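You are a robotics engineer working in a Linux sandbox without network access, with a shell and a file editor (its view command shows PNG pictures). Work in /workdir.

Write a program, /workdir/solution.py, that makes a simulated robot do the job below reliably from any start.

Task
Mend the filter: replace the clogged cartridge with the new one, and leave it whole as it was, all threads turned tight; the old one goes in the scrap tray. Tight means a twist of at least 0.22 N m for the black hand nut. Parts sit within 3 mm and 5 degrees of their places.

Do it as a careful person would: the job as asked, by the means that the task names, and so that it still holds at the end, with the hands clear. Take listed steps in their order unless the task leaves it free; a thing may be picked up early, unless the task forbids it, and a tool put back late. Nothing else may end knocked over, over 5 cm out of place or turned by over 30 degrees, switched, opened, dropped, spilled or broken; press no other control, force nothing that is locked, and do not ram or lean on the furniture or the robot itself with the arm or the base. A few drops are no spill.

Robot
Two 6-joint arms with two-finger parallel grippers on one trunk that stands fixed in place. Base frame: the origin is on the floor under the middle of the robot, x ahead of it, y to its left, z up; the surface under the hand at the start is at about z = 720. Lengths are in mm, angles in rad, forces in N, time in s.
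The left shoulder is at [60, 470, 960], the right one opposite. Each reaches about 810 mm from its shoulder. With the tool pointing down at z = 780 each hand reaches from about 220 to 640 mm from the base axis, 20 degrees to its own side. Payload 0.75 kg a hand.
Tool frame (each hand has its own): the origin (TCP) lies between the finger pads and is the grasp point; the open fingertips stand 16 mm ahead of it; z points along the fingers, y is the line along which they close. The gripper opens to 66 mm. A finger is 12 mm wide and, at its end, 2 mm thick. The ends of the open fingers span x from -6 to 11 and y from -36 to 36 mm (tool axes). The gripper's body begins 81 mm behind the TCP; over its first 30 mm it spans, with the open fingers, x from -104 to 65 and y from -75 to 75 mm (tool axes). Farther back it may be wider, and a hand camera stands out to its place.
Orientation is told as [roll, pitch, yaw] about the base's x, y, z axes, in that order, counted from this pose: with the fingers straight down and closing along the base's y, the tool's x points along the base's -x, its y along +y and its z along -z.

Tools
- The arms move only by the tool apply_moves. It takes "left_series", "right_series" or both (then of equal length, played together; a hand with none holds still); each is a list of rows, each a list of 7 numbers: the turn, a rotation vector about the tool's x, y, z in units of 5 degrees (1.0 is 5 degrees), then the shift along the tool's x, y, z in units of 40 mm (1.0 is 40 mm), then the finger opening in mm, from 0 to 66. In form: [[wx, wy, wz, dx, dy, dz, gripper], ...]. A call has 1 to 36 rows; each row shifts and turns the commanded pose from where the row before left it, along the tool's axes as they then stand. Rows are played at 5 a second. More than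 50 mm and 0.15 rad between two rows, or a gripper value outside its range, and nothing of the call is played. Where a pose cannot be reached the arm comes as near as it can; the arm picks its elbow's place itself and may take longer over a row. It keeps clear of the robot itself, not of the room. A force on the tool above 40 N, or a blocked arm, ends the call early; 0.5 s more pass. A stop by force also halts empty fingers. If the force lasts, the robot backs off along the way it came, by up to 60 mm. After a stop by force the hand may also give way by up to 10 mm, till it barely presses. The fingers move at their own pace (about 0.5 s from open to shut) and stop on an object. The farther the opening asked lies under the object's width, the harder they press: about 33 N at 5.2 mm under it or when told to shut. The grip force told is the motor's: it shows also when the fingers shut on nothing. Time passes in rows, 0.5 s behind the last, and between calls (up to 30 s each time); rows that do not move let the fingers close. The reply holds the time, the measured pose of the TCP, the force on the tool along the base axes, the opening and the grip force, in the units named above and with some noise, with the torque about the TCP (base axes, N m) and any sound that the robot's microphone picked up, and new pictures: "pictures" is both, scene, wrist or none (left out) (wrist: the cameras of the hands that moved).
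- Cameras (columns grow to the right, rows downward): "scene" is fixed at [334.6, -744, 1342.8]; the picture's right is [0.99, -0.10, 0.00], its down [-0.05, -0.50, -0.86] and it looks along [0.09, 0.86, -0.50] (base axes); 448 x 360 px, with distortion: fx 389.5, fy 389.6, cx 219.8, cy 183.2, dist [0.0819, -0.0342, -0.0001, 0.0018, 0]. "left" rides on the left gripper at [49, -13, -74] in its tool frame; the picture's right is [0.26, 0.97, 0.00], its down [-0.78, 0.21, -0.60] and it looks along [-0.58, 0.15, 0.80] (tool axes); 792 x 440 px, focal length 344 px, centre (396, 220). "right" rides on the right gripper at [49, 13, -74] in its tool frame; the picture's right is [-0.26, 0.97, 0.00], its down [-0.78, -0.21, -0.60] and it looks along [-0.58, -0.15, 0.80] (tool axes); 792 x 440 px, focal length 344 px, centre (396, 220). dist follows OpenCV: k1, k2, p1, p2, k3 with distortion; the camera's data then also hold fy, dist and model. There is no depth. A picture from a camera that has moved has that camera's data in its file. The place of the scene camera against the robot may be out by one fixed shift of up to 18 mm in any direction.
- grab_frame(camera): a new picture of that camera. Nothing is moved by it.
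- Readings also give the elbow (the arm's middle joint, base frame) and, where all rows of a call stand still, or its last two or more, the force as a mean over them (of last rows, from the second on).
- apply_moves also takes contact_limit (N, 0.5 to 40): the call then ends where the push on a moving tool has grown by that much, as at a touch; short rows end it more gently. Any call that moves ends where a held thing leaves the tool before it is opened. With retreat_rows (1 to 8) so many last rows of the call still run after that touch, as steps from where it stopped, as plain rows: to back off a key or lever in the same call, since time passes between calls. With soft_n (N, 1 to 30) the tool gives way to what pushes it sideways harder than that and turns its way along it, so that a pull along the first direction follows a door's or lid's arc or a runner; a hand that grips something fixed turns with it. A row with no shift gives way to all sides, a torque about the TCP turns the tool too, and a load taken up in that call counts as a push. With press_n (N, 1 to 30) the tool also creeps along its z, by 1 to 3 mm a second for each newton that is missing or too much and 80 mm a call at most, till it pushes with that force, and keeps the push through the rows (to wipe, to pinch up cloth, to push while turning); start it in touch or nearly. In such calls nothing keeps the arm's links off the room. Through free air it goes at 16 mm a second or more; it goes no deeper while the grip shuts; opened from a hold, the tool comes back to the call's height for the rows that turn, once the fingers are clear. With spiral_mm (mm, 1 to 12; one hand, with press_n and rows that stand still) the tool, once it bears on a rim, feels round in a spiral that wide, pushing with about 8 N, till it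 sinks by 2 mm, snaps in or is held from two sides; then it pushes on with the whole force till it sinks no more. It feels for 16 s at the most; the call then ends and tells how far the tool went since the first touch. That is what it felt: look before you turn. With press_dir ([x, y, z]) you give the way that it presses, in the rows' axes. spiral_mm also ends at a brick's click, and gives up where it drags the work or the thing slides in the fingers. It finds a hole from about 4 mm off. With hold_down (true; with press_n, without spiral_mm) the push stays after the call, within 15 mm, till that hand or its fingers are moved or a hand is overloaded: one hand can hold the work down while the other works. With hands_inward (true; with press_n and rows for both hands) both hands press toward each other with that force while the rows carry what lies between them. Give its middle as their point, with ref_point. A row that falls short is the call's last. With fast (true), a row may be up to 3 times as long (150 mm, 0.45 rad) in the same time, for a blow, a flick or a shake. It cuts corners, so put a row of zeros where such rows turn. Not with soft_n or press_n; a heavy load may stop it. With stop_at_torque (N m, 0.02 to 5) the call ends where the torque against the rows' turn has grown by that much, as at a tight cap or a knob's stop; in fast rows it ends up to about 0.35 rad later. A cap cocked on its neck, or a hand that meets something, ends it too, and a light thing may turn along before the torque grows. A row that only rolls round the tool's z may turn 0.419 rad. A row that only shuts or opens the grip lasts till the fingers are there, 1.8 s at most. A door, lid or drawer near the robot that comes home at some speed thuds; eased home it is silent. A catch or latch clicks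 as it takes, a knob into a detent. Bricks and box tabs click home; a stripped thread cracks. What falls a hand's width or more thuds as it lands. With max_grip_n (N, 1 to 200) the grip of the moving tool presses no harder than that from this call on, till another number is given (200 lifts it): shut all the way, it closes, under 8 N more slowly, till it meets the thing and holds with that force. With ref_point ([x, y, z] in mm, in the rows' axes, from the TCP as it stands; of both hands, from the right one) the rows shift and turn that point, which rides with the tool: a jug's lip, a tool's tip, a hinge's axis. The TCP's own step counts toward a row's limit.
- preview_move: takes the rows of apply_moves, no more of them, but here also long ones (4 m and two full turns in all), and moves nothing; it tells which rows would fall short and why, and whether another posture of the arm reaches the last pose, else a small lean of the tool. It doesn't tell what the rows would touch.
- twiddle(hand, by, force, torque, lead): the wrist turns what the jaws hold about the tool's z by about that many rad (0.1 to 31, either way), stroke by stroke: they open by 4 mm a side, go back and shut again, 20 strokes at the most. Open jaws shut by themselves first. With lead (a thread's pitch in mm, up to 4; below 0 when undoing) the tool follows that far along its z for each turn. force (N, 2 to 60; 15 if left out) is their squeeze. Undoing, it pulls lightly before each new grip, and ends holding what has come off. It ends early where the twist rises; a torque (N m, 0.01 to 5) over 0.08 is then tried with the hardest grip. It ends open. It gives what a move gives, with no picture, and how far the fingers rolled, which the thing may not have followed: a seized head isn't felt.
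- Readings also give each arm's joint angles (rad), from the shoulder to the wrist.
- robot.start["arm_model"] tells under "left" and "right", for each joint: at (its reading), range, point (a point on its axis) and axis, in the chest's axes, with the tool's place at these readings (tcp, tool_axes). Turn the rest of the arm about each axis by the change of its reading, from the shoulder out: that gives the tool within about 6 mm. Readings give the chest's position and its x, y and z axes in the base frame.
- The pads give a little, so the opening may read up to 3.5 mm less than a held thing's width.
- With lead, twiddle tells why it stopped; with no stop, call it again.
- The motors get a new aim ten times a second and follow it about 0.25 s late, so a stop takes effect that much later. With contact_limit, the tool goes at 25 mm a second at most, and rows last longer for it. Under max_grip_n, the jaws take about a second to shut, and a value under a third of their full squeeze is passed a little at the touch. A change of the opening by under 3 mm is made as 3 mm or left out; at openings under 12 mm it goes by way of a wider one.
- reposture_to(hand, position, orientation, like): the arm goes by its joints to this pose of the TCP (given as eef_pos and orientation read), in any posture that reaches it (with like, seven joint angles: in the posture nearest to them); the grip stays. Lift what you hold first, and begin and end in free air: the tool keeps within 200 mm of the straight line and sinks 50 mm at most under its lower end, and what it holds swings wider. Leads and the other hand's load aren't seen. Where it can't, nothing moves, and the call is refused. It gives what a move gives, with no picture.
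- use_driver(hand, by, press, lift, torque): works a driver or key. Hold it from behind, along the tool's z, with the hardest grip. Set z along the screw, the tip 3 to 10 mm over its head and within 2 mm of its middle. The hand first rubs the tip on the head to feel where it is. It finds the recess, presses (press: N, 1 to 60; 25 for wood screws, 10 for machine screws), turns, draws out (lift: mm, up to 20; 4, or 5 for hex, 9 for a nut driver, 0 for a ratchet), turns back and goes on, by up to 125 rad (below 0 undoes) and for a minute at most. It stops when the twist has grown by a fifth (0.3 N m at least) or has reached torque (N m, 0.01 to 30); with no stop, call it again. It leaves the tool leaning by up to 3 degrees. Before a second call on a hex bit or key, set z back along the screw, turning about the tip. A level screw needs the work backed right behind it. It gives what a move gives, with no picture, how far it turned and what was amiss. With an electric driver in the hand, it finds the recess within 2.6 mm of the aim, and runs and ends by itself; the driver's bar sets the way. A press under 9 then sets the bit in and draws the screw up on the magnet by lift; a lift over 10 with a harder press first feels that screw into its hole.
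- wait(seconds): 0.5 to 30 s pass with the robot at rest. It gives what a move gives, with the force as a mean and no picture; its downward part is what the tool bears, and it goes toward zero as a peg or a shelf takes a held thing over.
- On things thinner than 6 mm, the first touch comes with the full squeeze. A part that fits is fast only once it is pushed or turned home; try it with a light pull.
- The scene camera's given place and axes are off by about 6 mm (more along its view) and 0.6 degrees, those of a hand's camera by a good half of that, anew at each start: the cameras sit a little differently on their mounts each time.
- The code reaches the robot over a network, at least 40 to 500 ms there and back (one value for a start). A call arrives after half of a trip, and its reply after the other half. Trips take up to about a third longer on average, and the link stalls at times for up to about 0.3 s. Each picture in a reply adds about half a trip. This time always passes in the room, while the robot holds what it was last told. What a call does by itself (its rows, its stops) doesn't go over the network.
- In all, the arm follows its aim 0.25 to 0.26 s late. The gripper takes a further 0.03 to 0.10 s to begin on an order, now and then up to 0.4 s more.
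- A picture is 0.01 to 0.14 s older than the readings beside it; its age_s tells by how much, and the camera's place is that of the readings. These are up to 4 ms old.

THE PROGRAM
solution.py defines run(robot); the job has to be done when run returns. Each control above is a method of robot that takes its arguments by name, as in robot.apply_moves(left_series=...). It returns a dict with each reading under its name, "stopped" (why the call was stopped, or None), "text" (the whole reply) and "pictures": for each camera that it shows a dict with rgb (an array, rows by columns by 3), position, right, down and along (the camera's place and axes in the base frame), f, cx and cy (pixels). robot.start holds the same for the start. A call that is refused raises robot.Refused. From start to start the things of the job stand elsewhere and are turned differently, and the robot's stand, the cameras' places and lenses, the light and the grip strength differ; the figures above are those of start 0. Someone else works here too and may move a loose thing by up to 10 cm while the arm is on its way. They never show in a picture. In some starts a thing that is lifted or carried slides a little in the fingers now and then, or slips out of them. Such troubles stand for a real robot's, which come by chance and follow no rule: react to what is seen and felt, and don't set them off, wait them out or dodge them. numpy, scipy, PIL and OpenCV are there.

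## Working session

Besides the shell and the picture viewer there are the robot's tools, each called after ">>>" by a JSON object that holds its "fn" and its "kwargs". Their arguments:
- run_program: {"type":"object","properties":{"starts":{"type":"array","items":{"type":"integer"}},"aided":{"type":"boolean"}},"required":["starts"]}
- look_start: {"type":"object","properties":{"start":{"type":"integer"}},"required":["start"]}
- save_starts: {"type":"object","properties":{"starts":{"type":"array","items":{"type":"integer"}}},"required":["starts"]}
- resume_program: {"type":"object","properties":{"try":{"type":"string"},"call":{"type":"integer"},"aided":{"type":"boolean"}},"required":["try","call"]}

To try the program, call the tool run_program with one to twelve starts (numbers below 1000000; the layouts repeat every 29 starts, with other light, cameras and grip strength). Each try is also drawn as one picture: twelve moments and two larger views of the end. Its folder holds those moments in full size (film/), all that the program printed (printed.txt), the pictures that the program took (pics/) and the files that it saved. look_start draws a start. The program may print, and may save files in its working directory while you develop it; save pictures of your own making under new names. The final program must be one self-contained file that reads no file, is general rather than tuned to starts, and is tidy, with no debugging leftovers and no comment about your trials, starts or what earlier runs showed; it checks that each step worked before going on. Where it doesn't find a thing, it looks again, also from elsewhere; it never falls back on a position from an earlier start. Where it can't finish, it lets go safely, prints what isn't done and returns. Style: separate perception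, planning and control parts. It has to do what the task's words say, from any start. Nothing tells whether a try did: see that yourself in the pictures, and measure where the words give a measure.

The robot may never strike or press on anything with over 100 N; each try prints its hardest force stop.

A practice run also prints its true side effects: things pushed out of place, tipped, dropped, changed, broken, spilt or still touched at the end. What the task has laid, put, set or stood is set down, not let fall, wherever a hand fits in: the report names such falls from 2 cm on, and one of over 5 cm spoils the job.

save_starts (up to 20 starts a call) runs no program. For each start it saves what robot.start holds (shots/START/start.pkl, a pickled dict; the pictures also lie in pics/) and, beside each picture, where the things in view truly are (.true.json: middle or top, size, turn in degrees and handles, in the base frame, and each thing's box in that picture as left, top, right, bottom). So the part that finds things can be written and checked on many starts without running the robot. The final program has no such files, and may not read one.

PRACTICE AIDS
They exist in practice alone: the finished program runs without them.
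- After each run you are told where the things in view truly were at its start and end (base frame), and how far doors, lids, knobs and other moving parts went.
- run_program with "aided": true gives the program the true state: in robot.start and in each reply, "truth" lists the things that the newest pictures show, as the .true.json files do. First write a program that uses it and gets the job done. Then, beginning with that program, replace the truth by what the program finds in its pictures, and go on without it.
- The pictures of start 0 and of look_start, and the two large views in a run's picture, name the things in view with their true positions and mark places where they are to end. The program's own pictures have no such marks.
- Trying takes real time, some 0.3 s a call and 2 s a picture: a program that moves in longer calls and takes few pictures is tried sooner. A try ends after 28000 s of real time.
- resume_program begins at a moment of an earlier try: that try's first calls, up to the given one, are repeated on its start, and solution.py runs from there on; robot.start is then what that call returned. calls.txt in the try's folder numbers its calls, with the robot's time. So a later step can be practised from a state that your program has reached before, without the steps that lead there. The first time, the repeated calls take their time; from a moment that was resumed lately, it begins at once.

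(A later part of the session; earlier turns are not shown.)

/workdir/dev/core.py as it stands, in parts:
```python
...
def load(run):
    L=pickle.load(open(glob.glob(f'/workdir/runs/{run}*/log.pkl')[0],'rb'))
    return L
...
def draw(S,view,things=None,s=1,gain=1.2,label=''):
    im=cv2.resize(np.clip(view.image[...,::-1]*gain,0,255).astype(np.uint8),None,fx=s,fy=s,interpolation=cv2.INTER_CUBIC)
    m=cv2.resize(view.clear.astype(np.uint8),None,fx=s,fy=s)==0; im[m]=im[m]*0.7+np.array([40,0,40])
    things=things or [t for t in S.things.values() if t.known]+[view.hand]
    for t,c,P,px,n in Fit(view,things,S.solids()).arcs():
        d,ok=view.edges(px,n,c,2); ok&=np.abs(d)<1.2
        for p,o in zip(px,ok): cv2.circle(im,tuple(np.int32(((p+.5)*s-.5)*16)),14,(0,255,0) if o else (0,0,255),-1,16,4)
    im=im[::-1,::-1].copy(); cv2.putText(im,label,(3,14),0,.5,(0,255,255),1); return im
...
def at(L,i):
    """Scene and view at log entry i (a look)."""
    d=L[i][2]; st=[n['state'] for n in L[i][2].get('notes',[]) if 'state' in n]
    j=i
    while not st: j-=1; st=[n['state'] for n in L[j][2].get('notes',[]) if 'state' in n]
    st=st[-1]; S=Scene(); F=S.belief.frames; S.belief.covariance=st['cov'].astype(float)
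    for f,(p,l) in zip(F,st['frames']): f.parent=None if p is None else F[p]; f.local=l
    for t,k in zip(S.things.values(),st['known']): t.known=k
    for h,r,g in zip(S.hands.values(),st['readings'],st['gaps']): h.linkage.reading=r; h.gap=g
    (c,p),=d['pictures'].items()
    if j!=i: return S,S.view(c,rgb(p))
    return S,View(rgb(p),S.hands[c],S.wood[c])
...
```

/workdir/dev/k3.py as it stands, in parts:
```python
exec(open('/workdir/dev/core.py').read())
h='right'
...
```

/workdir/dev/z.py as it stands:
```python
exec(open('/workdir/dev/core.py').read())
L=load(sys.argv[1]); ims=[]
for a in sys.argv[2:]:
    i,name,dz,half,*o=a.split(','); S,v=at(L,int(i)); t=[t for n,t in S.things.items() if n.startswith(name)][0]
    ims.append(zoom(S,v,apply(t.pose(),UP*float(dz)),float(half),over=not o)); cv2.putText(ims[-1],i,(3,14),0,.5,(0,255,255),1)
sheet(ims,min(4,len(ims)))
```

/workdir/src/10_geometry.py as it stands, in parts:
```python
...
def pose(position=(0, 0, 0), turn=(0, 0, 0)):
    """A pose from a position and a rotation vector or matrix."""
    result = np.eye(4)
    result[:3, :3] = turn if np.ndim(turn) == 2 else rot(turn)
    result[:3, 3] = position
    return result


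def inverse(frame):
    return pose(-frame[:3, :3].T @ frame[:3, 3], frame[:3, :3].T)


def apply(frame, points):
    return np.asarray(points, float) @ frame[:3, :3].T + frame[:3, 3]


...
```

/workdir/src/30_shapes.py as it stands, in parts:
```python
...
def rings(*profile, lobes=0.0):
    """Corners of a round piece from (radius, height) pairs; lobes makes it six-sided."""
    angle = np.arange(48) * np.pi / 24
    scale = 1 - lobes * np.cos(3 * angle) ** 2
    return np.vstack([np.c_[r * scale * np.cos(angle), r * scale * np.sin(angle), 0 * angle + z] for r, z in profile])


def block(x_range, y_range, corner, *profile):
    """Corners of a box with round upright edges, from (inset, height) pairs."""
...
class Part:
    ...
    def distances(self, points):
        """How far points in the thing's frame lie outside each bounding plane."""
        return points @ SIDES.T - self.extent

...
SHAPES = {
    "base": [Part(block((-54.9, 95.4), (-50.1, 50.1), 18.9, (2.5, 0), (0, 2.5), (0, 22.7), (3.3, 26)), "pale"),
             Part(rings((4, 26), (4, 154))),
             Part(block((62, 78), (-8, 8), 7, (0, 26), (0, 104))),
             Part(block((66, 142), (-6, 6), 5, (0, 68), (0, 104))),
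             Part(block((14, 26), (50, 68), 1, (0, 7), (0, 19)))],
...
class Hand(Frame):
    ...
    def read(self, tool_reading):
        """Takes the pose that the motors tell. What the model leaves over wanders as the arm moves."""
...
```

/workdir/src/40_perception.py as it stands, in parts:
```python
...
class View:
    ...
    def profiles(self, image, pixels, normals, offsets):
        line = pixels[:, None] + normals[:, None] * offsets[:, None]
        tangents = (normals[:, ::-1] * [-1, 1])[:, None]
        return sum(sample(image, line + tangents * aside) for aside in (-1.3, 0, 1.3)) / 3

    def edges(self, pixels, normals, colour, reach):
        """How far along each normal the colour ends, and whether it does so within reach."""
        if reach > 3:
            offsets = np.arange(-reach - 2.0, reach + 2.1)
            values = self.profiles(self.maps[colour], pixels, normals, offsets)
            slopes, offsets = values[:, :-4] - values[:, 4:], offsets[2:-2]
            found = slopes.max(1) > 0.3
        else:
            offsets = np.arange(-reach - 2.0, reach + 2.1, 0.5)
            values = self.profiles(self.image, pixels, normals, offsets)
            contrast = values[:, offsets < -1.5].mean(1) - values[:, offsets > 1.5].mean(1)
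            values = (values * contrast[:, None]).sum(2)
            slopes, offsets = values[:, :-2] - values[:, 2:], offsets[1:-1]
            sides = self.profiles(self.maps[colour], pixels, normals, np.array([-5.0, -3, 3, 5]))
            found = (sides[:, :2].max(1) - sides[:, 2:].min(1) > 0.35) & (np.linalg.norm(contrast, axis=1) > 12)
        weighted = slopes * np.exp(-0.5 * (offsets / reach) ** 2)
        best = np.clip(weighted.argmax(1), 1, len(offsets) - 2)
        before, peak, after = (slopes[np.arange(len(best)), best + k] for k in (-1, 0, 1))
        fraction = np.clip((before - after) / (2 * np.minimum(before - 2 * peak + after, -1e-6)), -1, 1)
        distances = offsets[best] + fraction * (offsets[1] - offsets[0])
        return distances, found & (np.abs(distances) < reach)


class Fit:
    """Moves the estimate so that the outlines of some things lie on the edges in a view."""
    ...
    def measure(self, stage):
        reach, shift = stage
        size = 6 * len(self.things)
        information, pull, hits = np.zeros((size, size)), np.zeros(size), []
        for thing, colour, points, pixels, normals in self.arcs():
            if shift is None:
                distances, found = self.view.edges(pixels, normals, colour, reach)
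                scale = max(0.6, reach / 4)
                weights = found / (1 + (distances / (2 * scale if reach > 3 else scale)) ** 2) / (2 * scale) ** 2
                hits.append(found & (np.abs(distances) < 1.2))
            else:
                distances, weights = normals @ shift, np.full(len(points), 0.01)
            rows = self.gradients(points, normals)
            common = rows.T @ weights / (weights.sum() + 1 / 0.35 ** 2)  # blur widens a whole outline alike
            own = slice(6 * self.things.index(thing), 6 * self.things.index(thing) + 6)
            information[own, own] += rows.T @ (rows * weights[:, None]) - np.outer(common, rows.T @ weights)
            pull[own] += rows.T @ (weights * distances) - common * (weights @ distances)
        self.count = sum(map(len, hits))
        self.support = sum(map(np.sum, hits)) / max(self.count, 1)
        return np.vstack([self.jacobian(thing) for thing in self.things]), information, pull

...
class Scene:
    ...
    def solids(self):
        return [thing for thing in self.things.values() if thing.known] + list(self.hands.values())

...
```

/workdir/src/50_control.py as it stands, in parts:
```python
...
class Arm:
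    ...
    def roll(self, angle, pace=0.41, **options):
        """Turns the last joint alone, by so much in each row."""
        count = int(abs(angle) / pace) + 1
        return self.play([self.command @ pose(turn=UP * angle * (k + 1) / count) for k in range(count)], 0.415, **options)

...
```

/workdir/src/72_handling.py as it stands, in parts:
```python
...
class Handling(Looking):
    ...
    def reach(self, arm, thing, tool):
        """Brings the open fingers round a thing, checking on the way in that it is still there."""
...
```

>>> {"fn": "resume_program", "kwargs": {"try": "014_start25", "call": 245, "aided": true}}

```text
start 25: the program ran to its end; ended at 761 s after 116 calls; force stops 0; side effects: none; picture: runs/017_start25/film.png
truly, at the start (base frame, mm): water filter base middle [388.0, -113.0, 797.0], turned -107.0 degrees; new cartridge middle [519.0, -47.0, 770.0], turned -173.0 degrees; clear filter housing middle [392.0, -69.0, 805.0], turned -107.0 degrees; black hand nut middle [392.0, -69.0, 877.0], turned -107.0 degrees; clogged cartridge middle [392.0, -69.0, 804.0], turned -107.0 degrees; filter scrap top [560.0, 140.0, 724.0], turned -87.0 degrees; scrap tray middle [560.0, 140.0, 737.0], turned -87.0 degrees
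truly, at the end (base frame, mm): water filter base middle [383.0, -113.0, 797.0], turned -99.0 degrees; new cartridge middle [519.0, -47.0, 770.0], turned -173.0 degrees; clear filter housing middle [355.0, -415.0, 779.0], turned -139.0 degrees; black hand nut middle [477.0, -306.0, 733.0], turned 111.0 degrees; clogged cartridge middle [545.0, -456.0, 770.0], turned -148.0 degrees; filter scrap top [560.0, 140.0, 724.0], turned -87.0 degrees; scrap tray middle [560.0, 140.0, 737.0], turned -87.0 degrees
up right old cartridge  45.00 4.00
#96 r old 198 0.76 1.5   [old  [ 163.8 -387.5   47.4] lean 0.3]
      T water fil [ 383. -113.  797.] y-99.0 t0 | clear fil [ -25.9 -346.2   59. ] y-139.0 t0 | black han [  96.1 -237.2   13. ] y111.0 t0 | clogged c [ 164.1 -388.2   96. ] y-148.0 t1 |
#97 l hous 60 0.53 1.4 | nut 43 0.47 0.7 | old 44 0.73 1.9   [old  [ 164.1 -386.7   46.6] lean 0.3]
      T water fil [ 383. -113.  797.] y-99.0 t0 | clear fil [ -25.9 -346.2   59. ] y-139.0 t0 | black han [  96.1 -237.2   13. ] y111.0 t0 | clogged c [ 164.1 -388.2   96. ] y-148.0 t1 |
#101 feel  -> True [ 552.6 -459.8  796. ] Fz 4.4 Tz -0.06 gap 43.3 q5 -0.024 
#102 relax  -> None [ 552.5 -459.8  796.1] Fz -3.1 Tz 0.09 gap 43.3 q5 -0.024 
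#103 l hous 60 0.53 1.2 | nut 43 0.49 0.4 | old 42 0.81 0.9   [old  [ 165.8 -386.7    0.2] lean 0.6]
      T water fil [ 383. -113.  797.] y-99.0 t0 | clear fil [ -25.9 -346.2   59. ] y-139.0 t0 | black han [  96.1 -237.2   13. ] y111.0 t0 | clogged c [ 165.1 -388.2   50. ] y-148.0 t1 |
    < carry 0.19135741838670128
#103 t730 > release right old cartridge 
#104 fingers 66.00 -> 65.9 [ 552.6 -459.3  795.9] Fz -2.8 Tz 0.04 gap 65.9 q5 -0.026 
#106 r old 193 0.74 1.2
      T water fil [ 383. -113.  797.] y-99.0 t0 | clear fil [ -25.9 -346.2   59. ] y-139.0 t0 | black han [  96.1 -237.2   13. ] y111.0 t0 | clogged c [ 164.1 -387.2   50. ] y-148.0 t0 |
    < release True
#109 r base 109 0.88 1.0 | nut NO 55 0.31 0.6 | new 84 0.76 1.3 | tray 85 0.84 0.7
      T water fil [ 383. -113.  797.] y-99.0 t0 | clear fil [ -25.9 -346.2   59. ] y-139.0 t0 | black han [  96.1 -237.2   13. ] y111.0 t0 | clogged c [ 164.1 -387.2   50. ] y-148.0 t0 |
#111 r base 155 0.98 0.6 | nut 60 0.50 0.2 | new 104 0.88 0.4 | tray 110 0.81 0.8
      T water fil [ 383. -113.  797.] y-99.0 t0 | clear fil [ -25.9 -346.2   59. ] y-139.0 t0 | black han [  96.1 -237.2   13. ] y111.0 t0 | clogged c [ 164.1 -387.2   50. ] y-148.0 t0 |
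#114 l base 135 0.54 0.5 | nut 24 0.71 0.4 | old 54 0.69 0.7 | new 32 0.41 0.8 | tray 131 0.93 0.7
      T water fil [ 383. -113.  797.] y-99.0 t0 | clear fil [ -25.9 -346.2   59. ] y-139.0 t0 | black han [  96.1 -237.2   13. ] y111.0 t0 | clogged c [ 164.1 -387.2   50. ] y-148.0 t0 |
#116 l base 132 0.73 0.4 | nut 31 0.61 0.4 | old 67 0.75 1.1 | tray 145 0.57 0.6
      T water fil [ 383. -113.  797.] y-99.0 t0 | clear fil [ -25.9 -346.2   59. ] y-139.0 t0 | black han [  96.1 -237.2   13. ] y111.0 t0 | clogged c [ 164.1 -387.2   50. ] y-148.0 t0 |
```

```bash
cd /workdir; head -n -30 runs/017_start25/printed.txt | sed 's/water fil/B/; s/clear fil/H/; s/black han/N/; s/clogged c/O/' | cut -c1-190
```

```text
#6 r base 309 0.56 1.0
      T B [ 385. -112.  797.] y-100.0 t0 | H [-0.7 -0.2 85. ] y-100.0 t0 | N [  0.3  -1.2 164. ] y-14.0 t0 | O [ 0.3 -1.2 84. ] y-100.0 t0 |
#7 fingers 0.00 -> 35.7 [388.5 -73.1 891.9] Fz 0.4 Tz 0.04 gap 35.7 q5 2.608 
#7 t538 > lift right nut 
#9 l base 147 0.58 2.3 | nut NO 21 0.33 1.1 | new 64 0.77 0.2 | tray 155 0.76 0.7   [nut [  1.3   0.9 156.6] lean 0.2]
      T B [ 383. -113.  797.] y-99.0 t0 | H [-0.9 -1.2 85. ] y-99.0 t0 | N [  1.1  -0.2 171. ] y-13.0 t1 | O [ 0.1 -1.2 84. ] y-99.0 t0 |
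#11 l base 156 0.56 0.6 | nut NO 22 0.14 0.4 | new 64 0.77 0.2 | tray 155 0.76 0.6   [nut [  2.4   2.2 168. ] lean 0.1]
      T B [ 383. -113.  797.] y-99.0 t0 | H [-0.9 -1.2 85. ] y-99.0 t0 | N [  2.1   0.8 182. ] y-14.0 t1 | O [ 0.1 -1.2 84. ] y-99.0 t0 |
    < lift True
True
#13 r base 176 0.60 1.6 | nut 79 0.68 0.5   [nut [  3.    1.3 167.4] lean 0.2]
      T B [ 383. -113.  797.] y-99.0 t0 | H [-0.9 -1.2 85. ] y-99.0 t0 | N [  3.1   0.8 181. ] y-14.0 t1 | O [ 0.1 -1.2 84. ] y-99.0 t0 |
#13 t546 > park right nut
#13 t546 > put right nut 
#13 t546 > carry right nut 
#18 l base 48 0.81 1.9 | new 44 0.61 1.2   [nut [  95.  -240.1  170.1] lean 0.2]
      T B [ 383. -113.  797.] y-99.0 t0 | H [-0.9 -1.2 85. ] y-99.0 t0 | N [  93.1 -240.2  183. ] y111.0 t1 | O [ 0.1 -1.2 84. ] y-99.0 t0 |
#19 t566 > line_up right nut  45.00 4.00
#20 r nut 79 0.53 0.4   [nut [  92.5 -238.5   46. ] lean 0.3]
      T B [ 383. -113.  797.] y-99.0 t0 | H [-0.9 -1.2 85. ] y-99.0 t0 | N [  91.1 -239.2   60. ] y111.0 t1 | O [ 0.1 -1.2 84. ] y-99.0 t0 |
#21 l base 46 0.83 0.8 | new 43 0.60 0.7   [nut [  92.5 -238.6   46. ] lean 0.3]
      T B [ 383. -113.  797.] y-99.0 t0 | H [-0.9 -1.2 85. ] y-99.0 t0 | N [  91.1 -239.2   60. ] y111.0 t1 | O [ 0.1 -1.2 84. ] y-99.0 t0 |
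#25 feel  -> True [ 482.3 -308.9  740.9] Fz 5.6 Tz -0.03 gap 35.7 q5 -0.080 
#26 relax  -> None [ 483.4 -308.6  740.8] Fz -2.4 Tz 0.04 gap 35.7 q5 -0.080 
#27 l base 46 0.83 0.6 | new 45 0.56 0.8   [nut [  98.7 -237.1   -1.1] lean 0.7]
      T B [ 383. -113.  797.] y-99.0 t0 | H [-0.9 -1.2 85. ] y-99.0 t0 | N [  96.1 -237.2   13. ] y111.0 t0 | O [ 0.1 -1.2 84. ] y-99.0 t0 |
    < carry -1.0632611687944973
#27 t575 > release right nut 
#28 fingers 66.00 -> 65.5 [ 483.6 -308.6  740.9] Fz -0.6 Tz -0.04 gap 65.5 q5 -0.080 
#30 r nut 94 0.53 0.4
      T B [ 383. -113.  797.] y-99.0 t0 | H [-0.9 -1.2 85. ] y-99.0 t0 | N [  96.1 -237.2   13. ] y111.0 t0 | O [ 0.1 -1.2 84. ] y-99.0 t0 |
    < release True
#30 t580 > take housing 
#31 t586 > reach right housing 
#33 r base 172 0.87 1.2 | new 74 0.80 0.8 | tray 113 0.87 1.2
      T B [ 383. -113.  797.] y-99.0 t0 | H [-0.9 -1.2 85. ] y-99.0 t0 | N [  96.1 -237.2   13. ] y111.0 t0 | O [ 0.1 -1.2 84. ] y-99.0 t0 |
#35 r base 232 0.89 1.2 | new 48 0.69 0.5 | tray 125 0.85 1.0
      T B [ 383. -113.  797.] y-99.0 t0 | H [-0.9 -1.2 85. ] y-99.0 t0 | N [  96.1 -237.2   13. ] y111.0 t0 | O [ 0.1 -1.2 84. ] y-99.0 t0 |
    < reach True
#40 l base 120 0.55 0.5 | new 47 0.72 0.6 | tray 162 0.77 0.5
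      T B [ 383. -113.  797.] y-99.0 t0 | H [-0.9 -1.2 85. ] y-99.0 t0 | N [  96.1 -237.2   13. ] y111.0 t0 | O [ 0.1 -1.2 84. ] y-99.0 t0 |
#41 fingers 0.00 -> 58.4 [385.3 -71.7 837.6] Fz -0.3 Tz -0.03 gap 58.4 q5 0.001 
#41 t606 > lift right housing 
#43 l base 83 0.55 0.3 | hous 38 0.55 0.5 | new 46 0.70 0.3 | tray 162 0.79 0.3   [hous [ 0.7 -1.4 33.5] lean 0.2]
      T B [ 383. -113.  797.] y-99.0 t0 | H [ 0.1 -2.2 92. ] y-99.0 t0 | N [  96.1 -237.2   13. ] y111.0 t0 | O [ 0.1 -1.2 84. ] y-99.0 t0 |
#45 l base 83 0.53 0.2 | hous 37 0.51 0.3 | new 46 0.72 0.4 | tray 163 0.79 0.2   [hous [ 0.6 -1.3 43.8] lean 0.1]
      T B [ 383. -113.  797.] y-99.0 t0 | H [  0.1  -1.2 102. ] y-99.0 t0 | N [  96.1 -237.2   13. ] y111.0 t0 | O [ 0.1 -1.2 84. ] y-99.0 t0 |
    < lift True
#47 r base 20 0.90 0.3 | hous 173 0.86 1.4   [hous [ -1.    0.2 166.3] lean 0.4]
      T B [ 383. -113.  797.] y-99.0 t0 | H [ -0.9  -0.2 225. ] y-99.0 t0 | N [  96.1 -237.2   13. ] y111.0 t0 | O [ 0.1 -1.2 84. ] y-99.0 t0 |
#48 l base 174 0.59 0.7 | hous 42 0.81 0.9 | nut 21 0.67 0.8 | new 47 0.70 0.5 | tray 163 0.78 0.5   [hous [ -0.8   0.3 166.5] lean 0.4]
      T B [ 383. -113.  797.] y-99.0 t0 | H [ -0.9  -0.2 225. ] y-99.0 t0 | N [  96.1 -237.2   13. ] y111.0 t0 | O [ 0.1 -1.2 84. ] y-99.0 t0 |
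#48 t614 > park right housing
#48 t614 > put right housing 
#48 t614 > carry right housing 
#53 l hous 29 0.69 1.2 | nut 30 0.57 0.6   [hous [ -22.4 -347.7  173.8] lean 0.8]
      T B [ 383. -113.  797.] y-99.0 t0 | H [ -23.9 -348.2  230. ] y-140.0 t1 | N [  96.1 -237.2   13. ] y111.0 t0 | O [ 0.1 -1.2 84. ] y-99.0 t0 |
#54 t635 > line_up right housing  45.00 4.00
#55 r hous NO 173 0.38 0.5   [hous [ -24.4 -347.2   44.9] lean 0.1]
      T B [ 383. -113.  797.] y-99.0 t0 | H [ -24.9 -347.2  102. ] y-139.0 t1 | N [  96.1 -237.2   13. ] y111.0 t0 | O [ 0.1 -1.2 84. ] y-99.0 t0 |
#56 l hous NO 29 0.24 0.3 | nut 30 0.57 0.3   [hous [ -24.4 -347.2   45. ] lean 0.1]
      T B [ 383. -113.  797.] y-99.0 t0 | H [ -24.9 -347.2  102. ] y-139.0 t1 | N [  96.1 -237.2   13. ] y111.0 t0 | O [ 0.1 -1.2 84. ] y-99.0 t0 |
#60 feel  -> True [ 362.3 -418.8  812.7] Fz 12.4 Tz -0.01 gap 58.4 q5 -0.020 
#61 relax  -> None [ 362.  -418.7  812.8] Fz -8.2 Tz 0.06 gap 58.4 q5 -0.013 
#62 l hous NO 29 0.14 0.3 | nut 29 0.59 0.2   [hous [ -22.2 -347.     1.5] lean 0.9]
      T B [ 383. -113.  797.] y-99.0 t0 | H [ -24.9 -346.2   59. ] y-139.0 t0 | N [  96.1 -237.2   13. ] y111.0 t0 | O [ 0.1 -1.2 84. ] y-99.0 t0 |
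    < carry 1.529863659346347
#62 t644 > release right housing 
#63 fingers 66.00 -> 65.9 [ 362.1 -418.5  813. ] Fz 0.4 Tz 0.06 gap 65.9 q5 -0.026 
#65 r base 21 1.00 1.0 | hous 160 0.47 0.7
      T B [ 383. -113.  797.] y-99.0 t0 | H [ -25.9 -346.2   59. ] y-139.0 t0 | N [  96.1 -237.2   13. ] y111.0 t0 | O [ 0.1 -1.2 84. ] y-99.0 t0 |
    < release True
#68 r base 217 0.75 2.1 | nut NO 63 0.40 0.3 | new 86 0.71 0.7 | tray 79 0.84 0.9
      T B [ 383. -113.  797.] y-99.0 t0 | H [ -25.9 -346.2   59. ] y-139.0 t0 | N [  96.1 -237.2   13. ] y111.0 t0 | O [ 0.1 -1.2 84. ] y-99.0 t0 |
#71 l base 237 0.51 1.0 | nut 29 0.55 0.5 | new 28 0.43 0.6 | tray 136 0.67 0.8
      T B [ 383. -113.  797.] y-99.0 t0 | H [ -25.9 -346.2   59. ] y-139.0 t0 | N [  96.1 -237.2   13. ] y111.0 t0 | O [ 0.1 -1.2 84. ] y-99.0 t0 |
#71 t667 > take old cartridge 
#72 t672 > reach right old cartridge 
#74 r base 196 0.90 0.8 | new 77 0.78 0.7 | tray 114 0.86 0.9
      T B [ 383. -113.  797.] y-99.0 t0 | H [ -25.9 -346.2   59. ] y-139.0 t0 | N [  96.1 -237.2   13. ] y111.0 t0 | O [ 0.1 -1.2 84. ] y-99.0 t0 |
#76 r base 284 0.80 0.7 | new 62 0.76 0.6 | tray 127 0.83 1.0
      T B [ 383. -113.  797.] y-99.0 t0 | H [ -25.9 -346.2   59. ] y-139.0 t0 | N [  96.1 -237.2   13. ] y111.0 t0 | O [ 0.1 -1.2 84. ] y-99.0 t0 |
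    < reach True
#81 l base 144 0.69 0.7 | new 50 0.62 0.6 | tray 140 0.95 1.0
      T B [ 383. -113.  797.] y-99.0 t0 | H [ -25.9 -346.2   59. ] y-139.0 t0 | N [  96.1 -237.2   13. ] y111.0 t0 | O [ 0.1 -1.2 84. ] y-99.0 t0 |
#82 fingers 0.00 -> 43.3 [386.6 -72.7 829.7] Fz 0.8 Tz 0.03 gap 43.3 q5 -0.005 
#82 t691 > lift right old cartridge 
#84 l base 94 0.69 0.5 | old 56 0.84 0.3 | new 50 0.60 0.5 | tray 139 0.94 0.7   [old  [ 1.  -0.5 39.2] lean 0.1]
      T B [ 383. -113.  797.] y-99.0 t0 | H [ -25.9 -346.2   59. ] y-139.0 t0 | N [  96.1 -237.2   13. ] y111.0 t0 | O [ 1.1 -1.2 89. ] y-99.0 t0 |
#86 l base 94 0.65 0.3 | old 57 0.79 0.8 | new 50 0.62 0.4 | tray 139 0.94 0.5   [old  [-0.2 -1.5 51.2] lean 0.3]
      T B [ 383. -113.  797.] y-99.0 t0 | H [ -25.9 -346.2   59. ] y-139.0 t0 | N [  96.1 -237.2   13. ] y111.0 t0 | O [  0.1  -2.2 101. ] y-99.0 t0 |
    < lift True
#88 r base 37 0.97 0.7 | old 198 0.81 3.2 | new NO 19 0.79 0.7   [old  [  0.   -0.5 164.1] lean 0.5]
      T B [ 383. -113.  797.] y-99.0 t0 | H [ -25.9 -346.2   59. ] y-139.0 t0 | N [  96.1 -237.2   13. ] y111.0 t0 | O [  0.1  -2.2 214. ] y-99.0 t0 |
```

View /workdir/runs/017_start25/film.png

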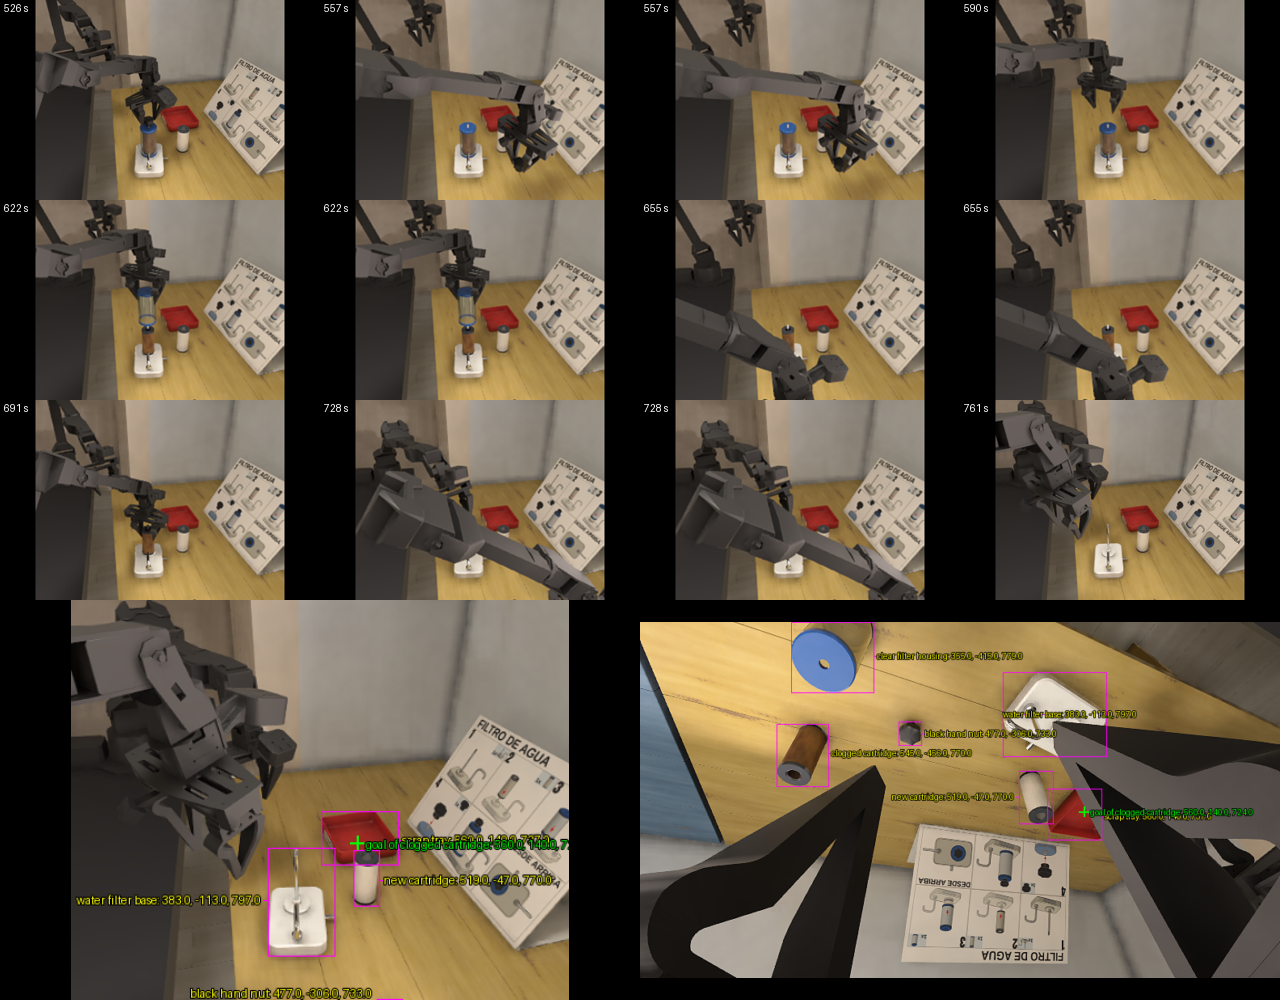

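```bash
cd /workdir; python3 dev/z.py 017 109,base,80,85,n 111,base,40,45,n 114,base,80,85,n 116,base,40,45,n 48,hous,60,80 55,hous,118,45 56,hous,60,80 65,hous,118,45 9,nut,13,35 109,nut,13,35 30,nut,13,35 96,old,100,35 && echo ok
```

```text
ok
```

View /workdir/dev/m.png

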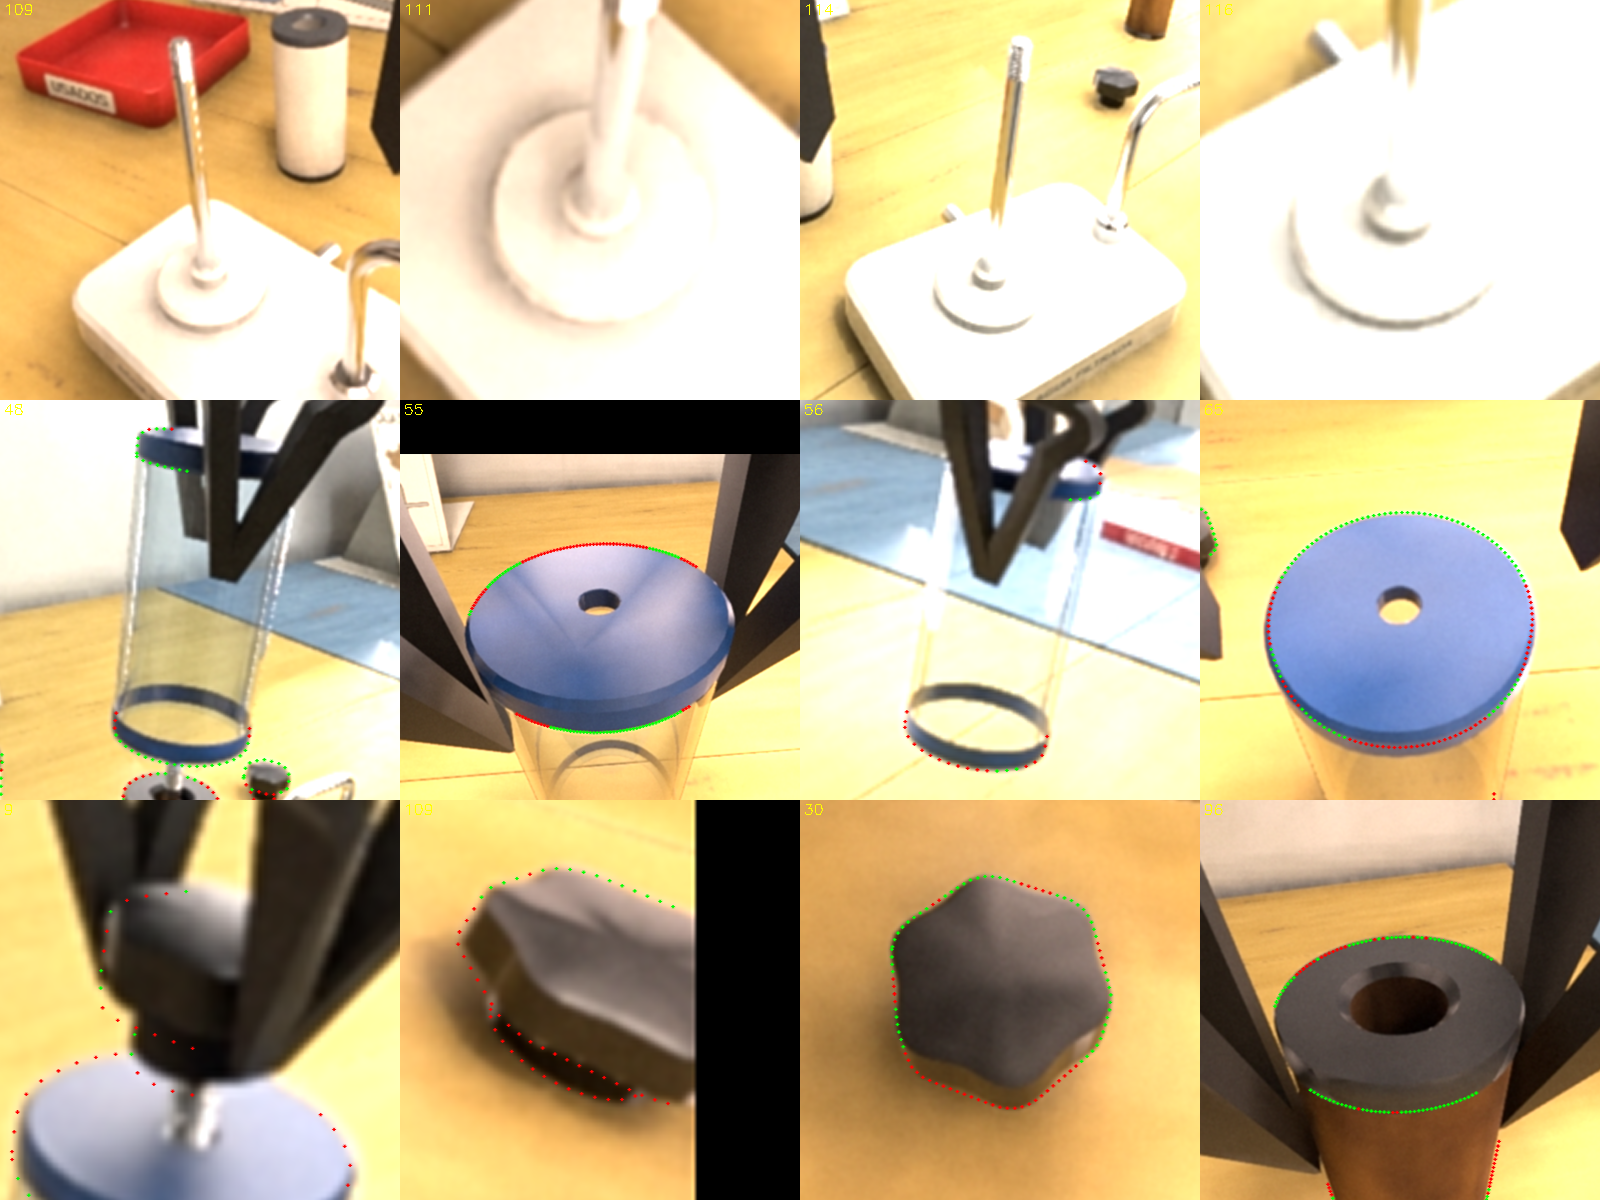

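```bash
cd /workdir; python3 - <<'E'
def sub(f,a,b):
    s=open(f).read(); assert s.count(a)==1,(f,a,s.count(a)); open(f,'w').write(s.replace(a,b))
f='src/40_perception.py'
sub(f,'''        """How far along each normal the colour ends, and whether it does so within reach."""''','''        """How far along each normal the colour ends, and how well that shows (0 to 1).

        Glare can take the colour off a surface, so close to the expected place any sharp step counts in part.
        """''')
sub(f,'''            found = (sides[:, :2].max(1) - sides[:, 2:].min(1) > 0.35) & (np.linalg.norm(contrast, axis=1) > 12)
''','''            strength = (contrast ** 2).sum(1)
            coloured = sides[:, :2].max(1) - sides[:, 2:].min(1) > 0.35
            found = np.maximum(coloured & (strength > 12 ** 2), 0.6 * ((strength > 25 ** 2) & (slopes.max(1) > 0.25 * strength)))
''')
sub(f,"return distances, found & (np.abs(distances) < reach)","return distances, found * (np.abs(distances) < reach)")
sub(f,"weights = found / (1","weights = found ** 2 / (1")
sub(f,"hits.append(found & (np.abs(distances) < 1.2))","hits.append(found * (np.abs(distances) < 1.2))")
s=open('dev/core.py').read().replace("ok&=np.abs(d)<1.2","ok=ok*(np.abs(d)<1.2)").replace("(0,255,0) if o else (0,0,255)","(0,255,0) if o>.9 else (255,200,0) if o else (0,0,255)"); open('dev/core.py','w').write(s)
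E
cat > dev/ba2.py <<'E'
exec(open('/workdir/dev/core.py').read())
from scipy.optimize import least_squares
import scipy.sparse as sp
P0=dict(hr=30,hz0=110,hc=1.8,hcr=1.8,rr=29.6,rz=6,rz0=.3, cr=22,cz=96.5,cc=.7,br=21.5,bz=3, nr=18.3,nl=.1,nz0=13,nz1=24,nc=2,kr=10,
        x0=-55,x1=95,y1=50,co=18.9,i0=2.5,z0=2.5,z1=22.7,i1=3.3, bias=0., shr=0.)
FIX=sys.argv[1].split(',')
def shapes(p):
    cart=[None,rings((p['br'],p['bz']),(p['br'],p['cz'])),rings((p['cr'],p['cz']),(p['cr'],100-p['cc']),(p['cr']-p['cc'],100))]
    return {'housing':[rings((p['rr'],p['rz0']),(p['rr'],p['rz'])),None,rings((p['hr'],p['hz0']),(p['hr'],118-p['hc']),(p['hr']-p['hcr'],118))],
     'old cartridge':cart,'new cartridge':cart,'nut':[rings((p['kr'],0),(p['kr'],12)),rings((p['nr'],p['nz0']),(p['nr'],p['nz1']),(p['nr']-p['nc'],26),lobes=p['nl'])],
     'base':[block((p['x0'],p['x1']),(-p['y1'],p['y1']),p['co'],(p['i0'],0),(0,p['z0']),(0,p['z1']),(p['i1'],26))]}
obs=[]
for run in sys.argv[2:]:
    L=load(run)
    for i in range(8,len(L)):
        if not L[i][2].get('notes') or not L[i][2]['pictures']: continue
        if run=='014' and i>100 and i%3: continue
        S,v=at(L,i)
        for t in S.things.values():
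            if t.name=='tray' or not t.known: continue
            arcs=Fit(v,[t],S.solids()).arcs(); E=[]
            for _,col,Pw,px,n in arcs:
                k=[j for j,part in enumerate(t.parts) if part.colour==col and np.abs(part.distances(apply(inverse(t.pose()),Pw)).max(1)).max()<1.6][0]
                d,ok=v.edges(px,n,col,3); ok=ok>0; e=px+n*d[:,None]
                lum=v.profiles(v.image,e,n,np.array([-2.5,2.5])).sum(2); sg=np.sign(lum[:,0]-lum[:,1])
                if ok.sum()>4: E.append((k,e[ok],sg[ok]))
            if sum(len(e[1]) for e in E)>45: obs.append((t.name,inverse(v.camera)@t.pose(),v.focal,v.centre,E))
print(len(obs),{n:sum(o[0]==n for o in obs) for n in SHAPES})
K=[k for k in P0 if k not in FIX]
def one(o,sh,p,x):
    name,T,f,c,E=o; T=T@pose(x[:3],x[3:]*.01); r=[]
    for k,e,sg in E:
        q=apply(T,sh[name][k]); q=q[:,:2]/q[:,2:]*f+c; h=q[cv2.convexHull(q.astype(np.float32),returnPoints=False).ravel()]
        s=np.roll(h,-1,0)-h; n=s[:,::-1]*[1,-1]/(np.linalg.norm(s,axis=1)[:,None]+1e-9); n*=np.sign(((h-h.mean(0))*n).sum(1))[:,None]
        r.append((e@n.T-(h*n).sum(1)).max(1)-sg*p['bias']-p['shr'])
    return np.r_[np.concatenate(r),x[:3]/1.0,x[3:5]/.6,x[5]/(10 if name=='nut' else 1)]
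X=np.zeros((len(obs),6)); p=dict(P0)
for it in range(8):
    H=np.eye(len(K))*.5; g=np.array([(P0[k]-p[k])*.5 for k in K]); st=[]; sh=shapes(p); cost=0; shs=[]
    for k in K: q=dict(p); q[k]+=1e-3; shs.append((shapes(q),q))
    for o,x in zip(obs,X):
        r=one(o,sh,p,x); w=1/(1+(r/.5)**2); w[-6:]=1; cost+=np.log1p((r/.5)**2).sum()
        A=np.array([(one(o,sh,p,x+1e-3*e)-r)/1e-3 for e in np.eye(6)]).T; B=np.array([(one(o,s,q,x)-r)/1e-3 for s,q in shs]).T
        Hi=np.linalg.inv(A.T@(A*w[:,None])); C=A.T@(B*w[:,None]); ga=-A.T@(w*r)
        H+=B.T@(B*w[:,None])-C.T@Hi@C; g+=-B.T@(w*r)-C.T@Hi@ga; st.append((Hi,C,ga))
    d=np.linalg.solve(H,g)
    for k,dk in zip(K,d): p[k]+=dk
    for x,(Hi,C,ga) in zip(X,st): x+=Hi@(ga-C@d)
print('%.0f'%cost,{k:round(float(v),2) for k,v in p.items()})
for n in SHAPES:
    m=[o[0]==n for o in obs]
    if any(m): print(n,X[m].mean(0),X[m].std(0))
E
python3 dev/ba2.py none 014 017; python3 dev/ba2.py hr,cr 014 017
```

```text
127 {'base': 42, 'housing': 25, 'nut': 20, 'old cartridge': 13, 'new cartridge': 27, 'tray': 0}
4536 {'hr': 29.74, 'hz0': 110.05, 'hc': 1.86, 'hcr': 1.81, 'rr': 29.24, 'rz': 6.84, 'rz0': 0.84, 'cr': 21.81, 'cz': 94.58, 'cc': 0.12, 'br': 21.53, 'bz': 0.84, 'nr': 18.67, 'nl': 0.19, 'nz0': 13.44, 'nz1': 24.54, 'nc': 2.0, 'kr': 10.09, 'x0': -54.96, 'x1': 95.46, 'y1': 50.01, 'co': 18.63, 'i0': 2.5, 'z0': 2.27, 'z1': 23.04, 'i1': 2.87, 'bias': 0.06, 'shr': -0.05}
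base [ 0.  -0.1  0.   0.  -0.1  0. ] [0.3 0.3 0.4 0.1 0.1 0.2]
housing [ 0.1 -0.1 -0.  -0.1 -0.  -0. ] [0.4 0.3 0.3 0.2 0.2 0. ]
nut [-0.1 -0.   0.  -0.   0.   0.4] [0.3 0.2 0.4 0.  0.1 0.7]
old cartridge [-0.1  0.  -0.  -0.  -0.1  0. ] [0.3 0.4 0.4 0.2 0.2 0.1]
new cartridge [ 0.3 -0.1  0.2 -0.1  0.1  0. ] [0.3 0.2 0.2 0.1 0.1 0. ]
127 {'base': 42, 'housing': 25, 'nut': 20, 'old cartridge': 13, 'new cartridge': 27, 'tray': 0}
4556 {'hr': 30.0, 'hz0': 109.87, 'hc': 2.15, 'hcr': 2.08, 'rr': 29.41, 'rz': 6.86, 'rz0': 0.63, 'cr': 22.0, 'cz': 94.41, 'cc': 0.23, 'br': 21.7, 'bz': 0.59, 'nr': 18.76, 'nl': 0.19, 'nz0': 13.33, 'nz1': 24.52, 'nc': 2.21, 'kr': 10.32, 'x0': -55.09, 'x1': 95.6, 'y1': 50.13, 'co': 18.72, 'i0': 2.5, 'z0': 2.13, 'z1': 23.08, 'i1': 2.76, 'bias': 0.07, 'shr': -0.22}
base [ 0.  -0.   0.   0.  -0.1 -0. ] [0.3 0.3 0.4 0.1 0.1 0.2]
housing [ 0.1 -0.  -0.2 -0.1 -0.  -0. ] [0.4 0.3 0.4 0.2 0.2 0. ]
nut [-0.1 -0.   0.  -0.   0.   0.4] [0.3 0.2 0.4 0.  0.1 0.7]
old cartridge [-0.2  0.1 -0.1 -0.1 -0.2  0. ] [0.4 0.5 0.4 0.2 0.2 0.1]
new cartridge [ 0.3 -0.1  0.2 -0.1  0.1  0. ] [0.3 0.2 0.2 0.1 0.1 0. ]
```

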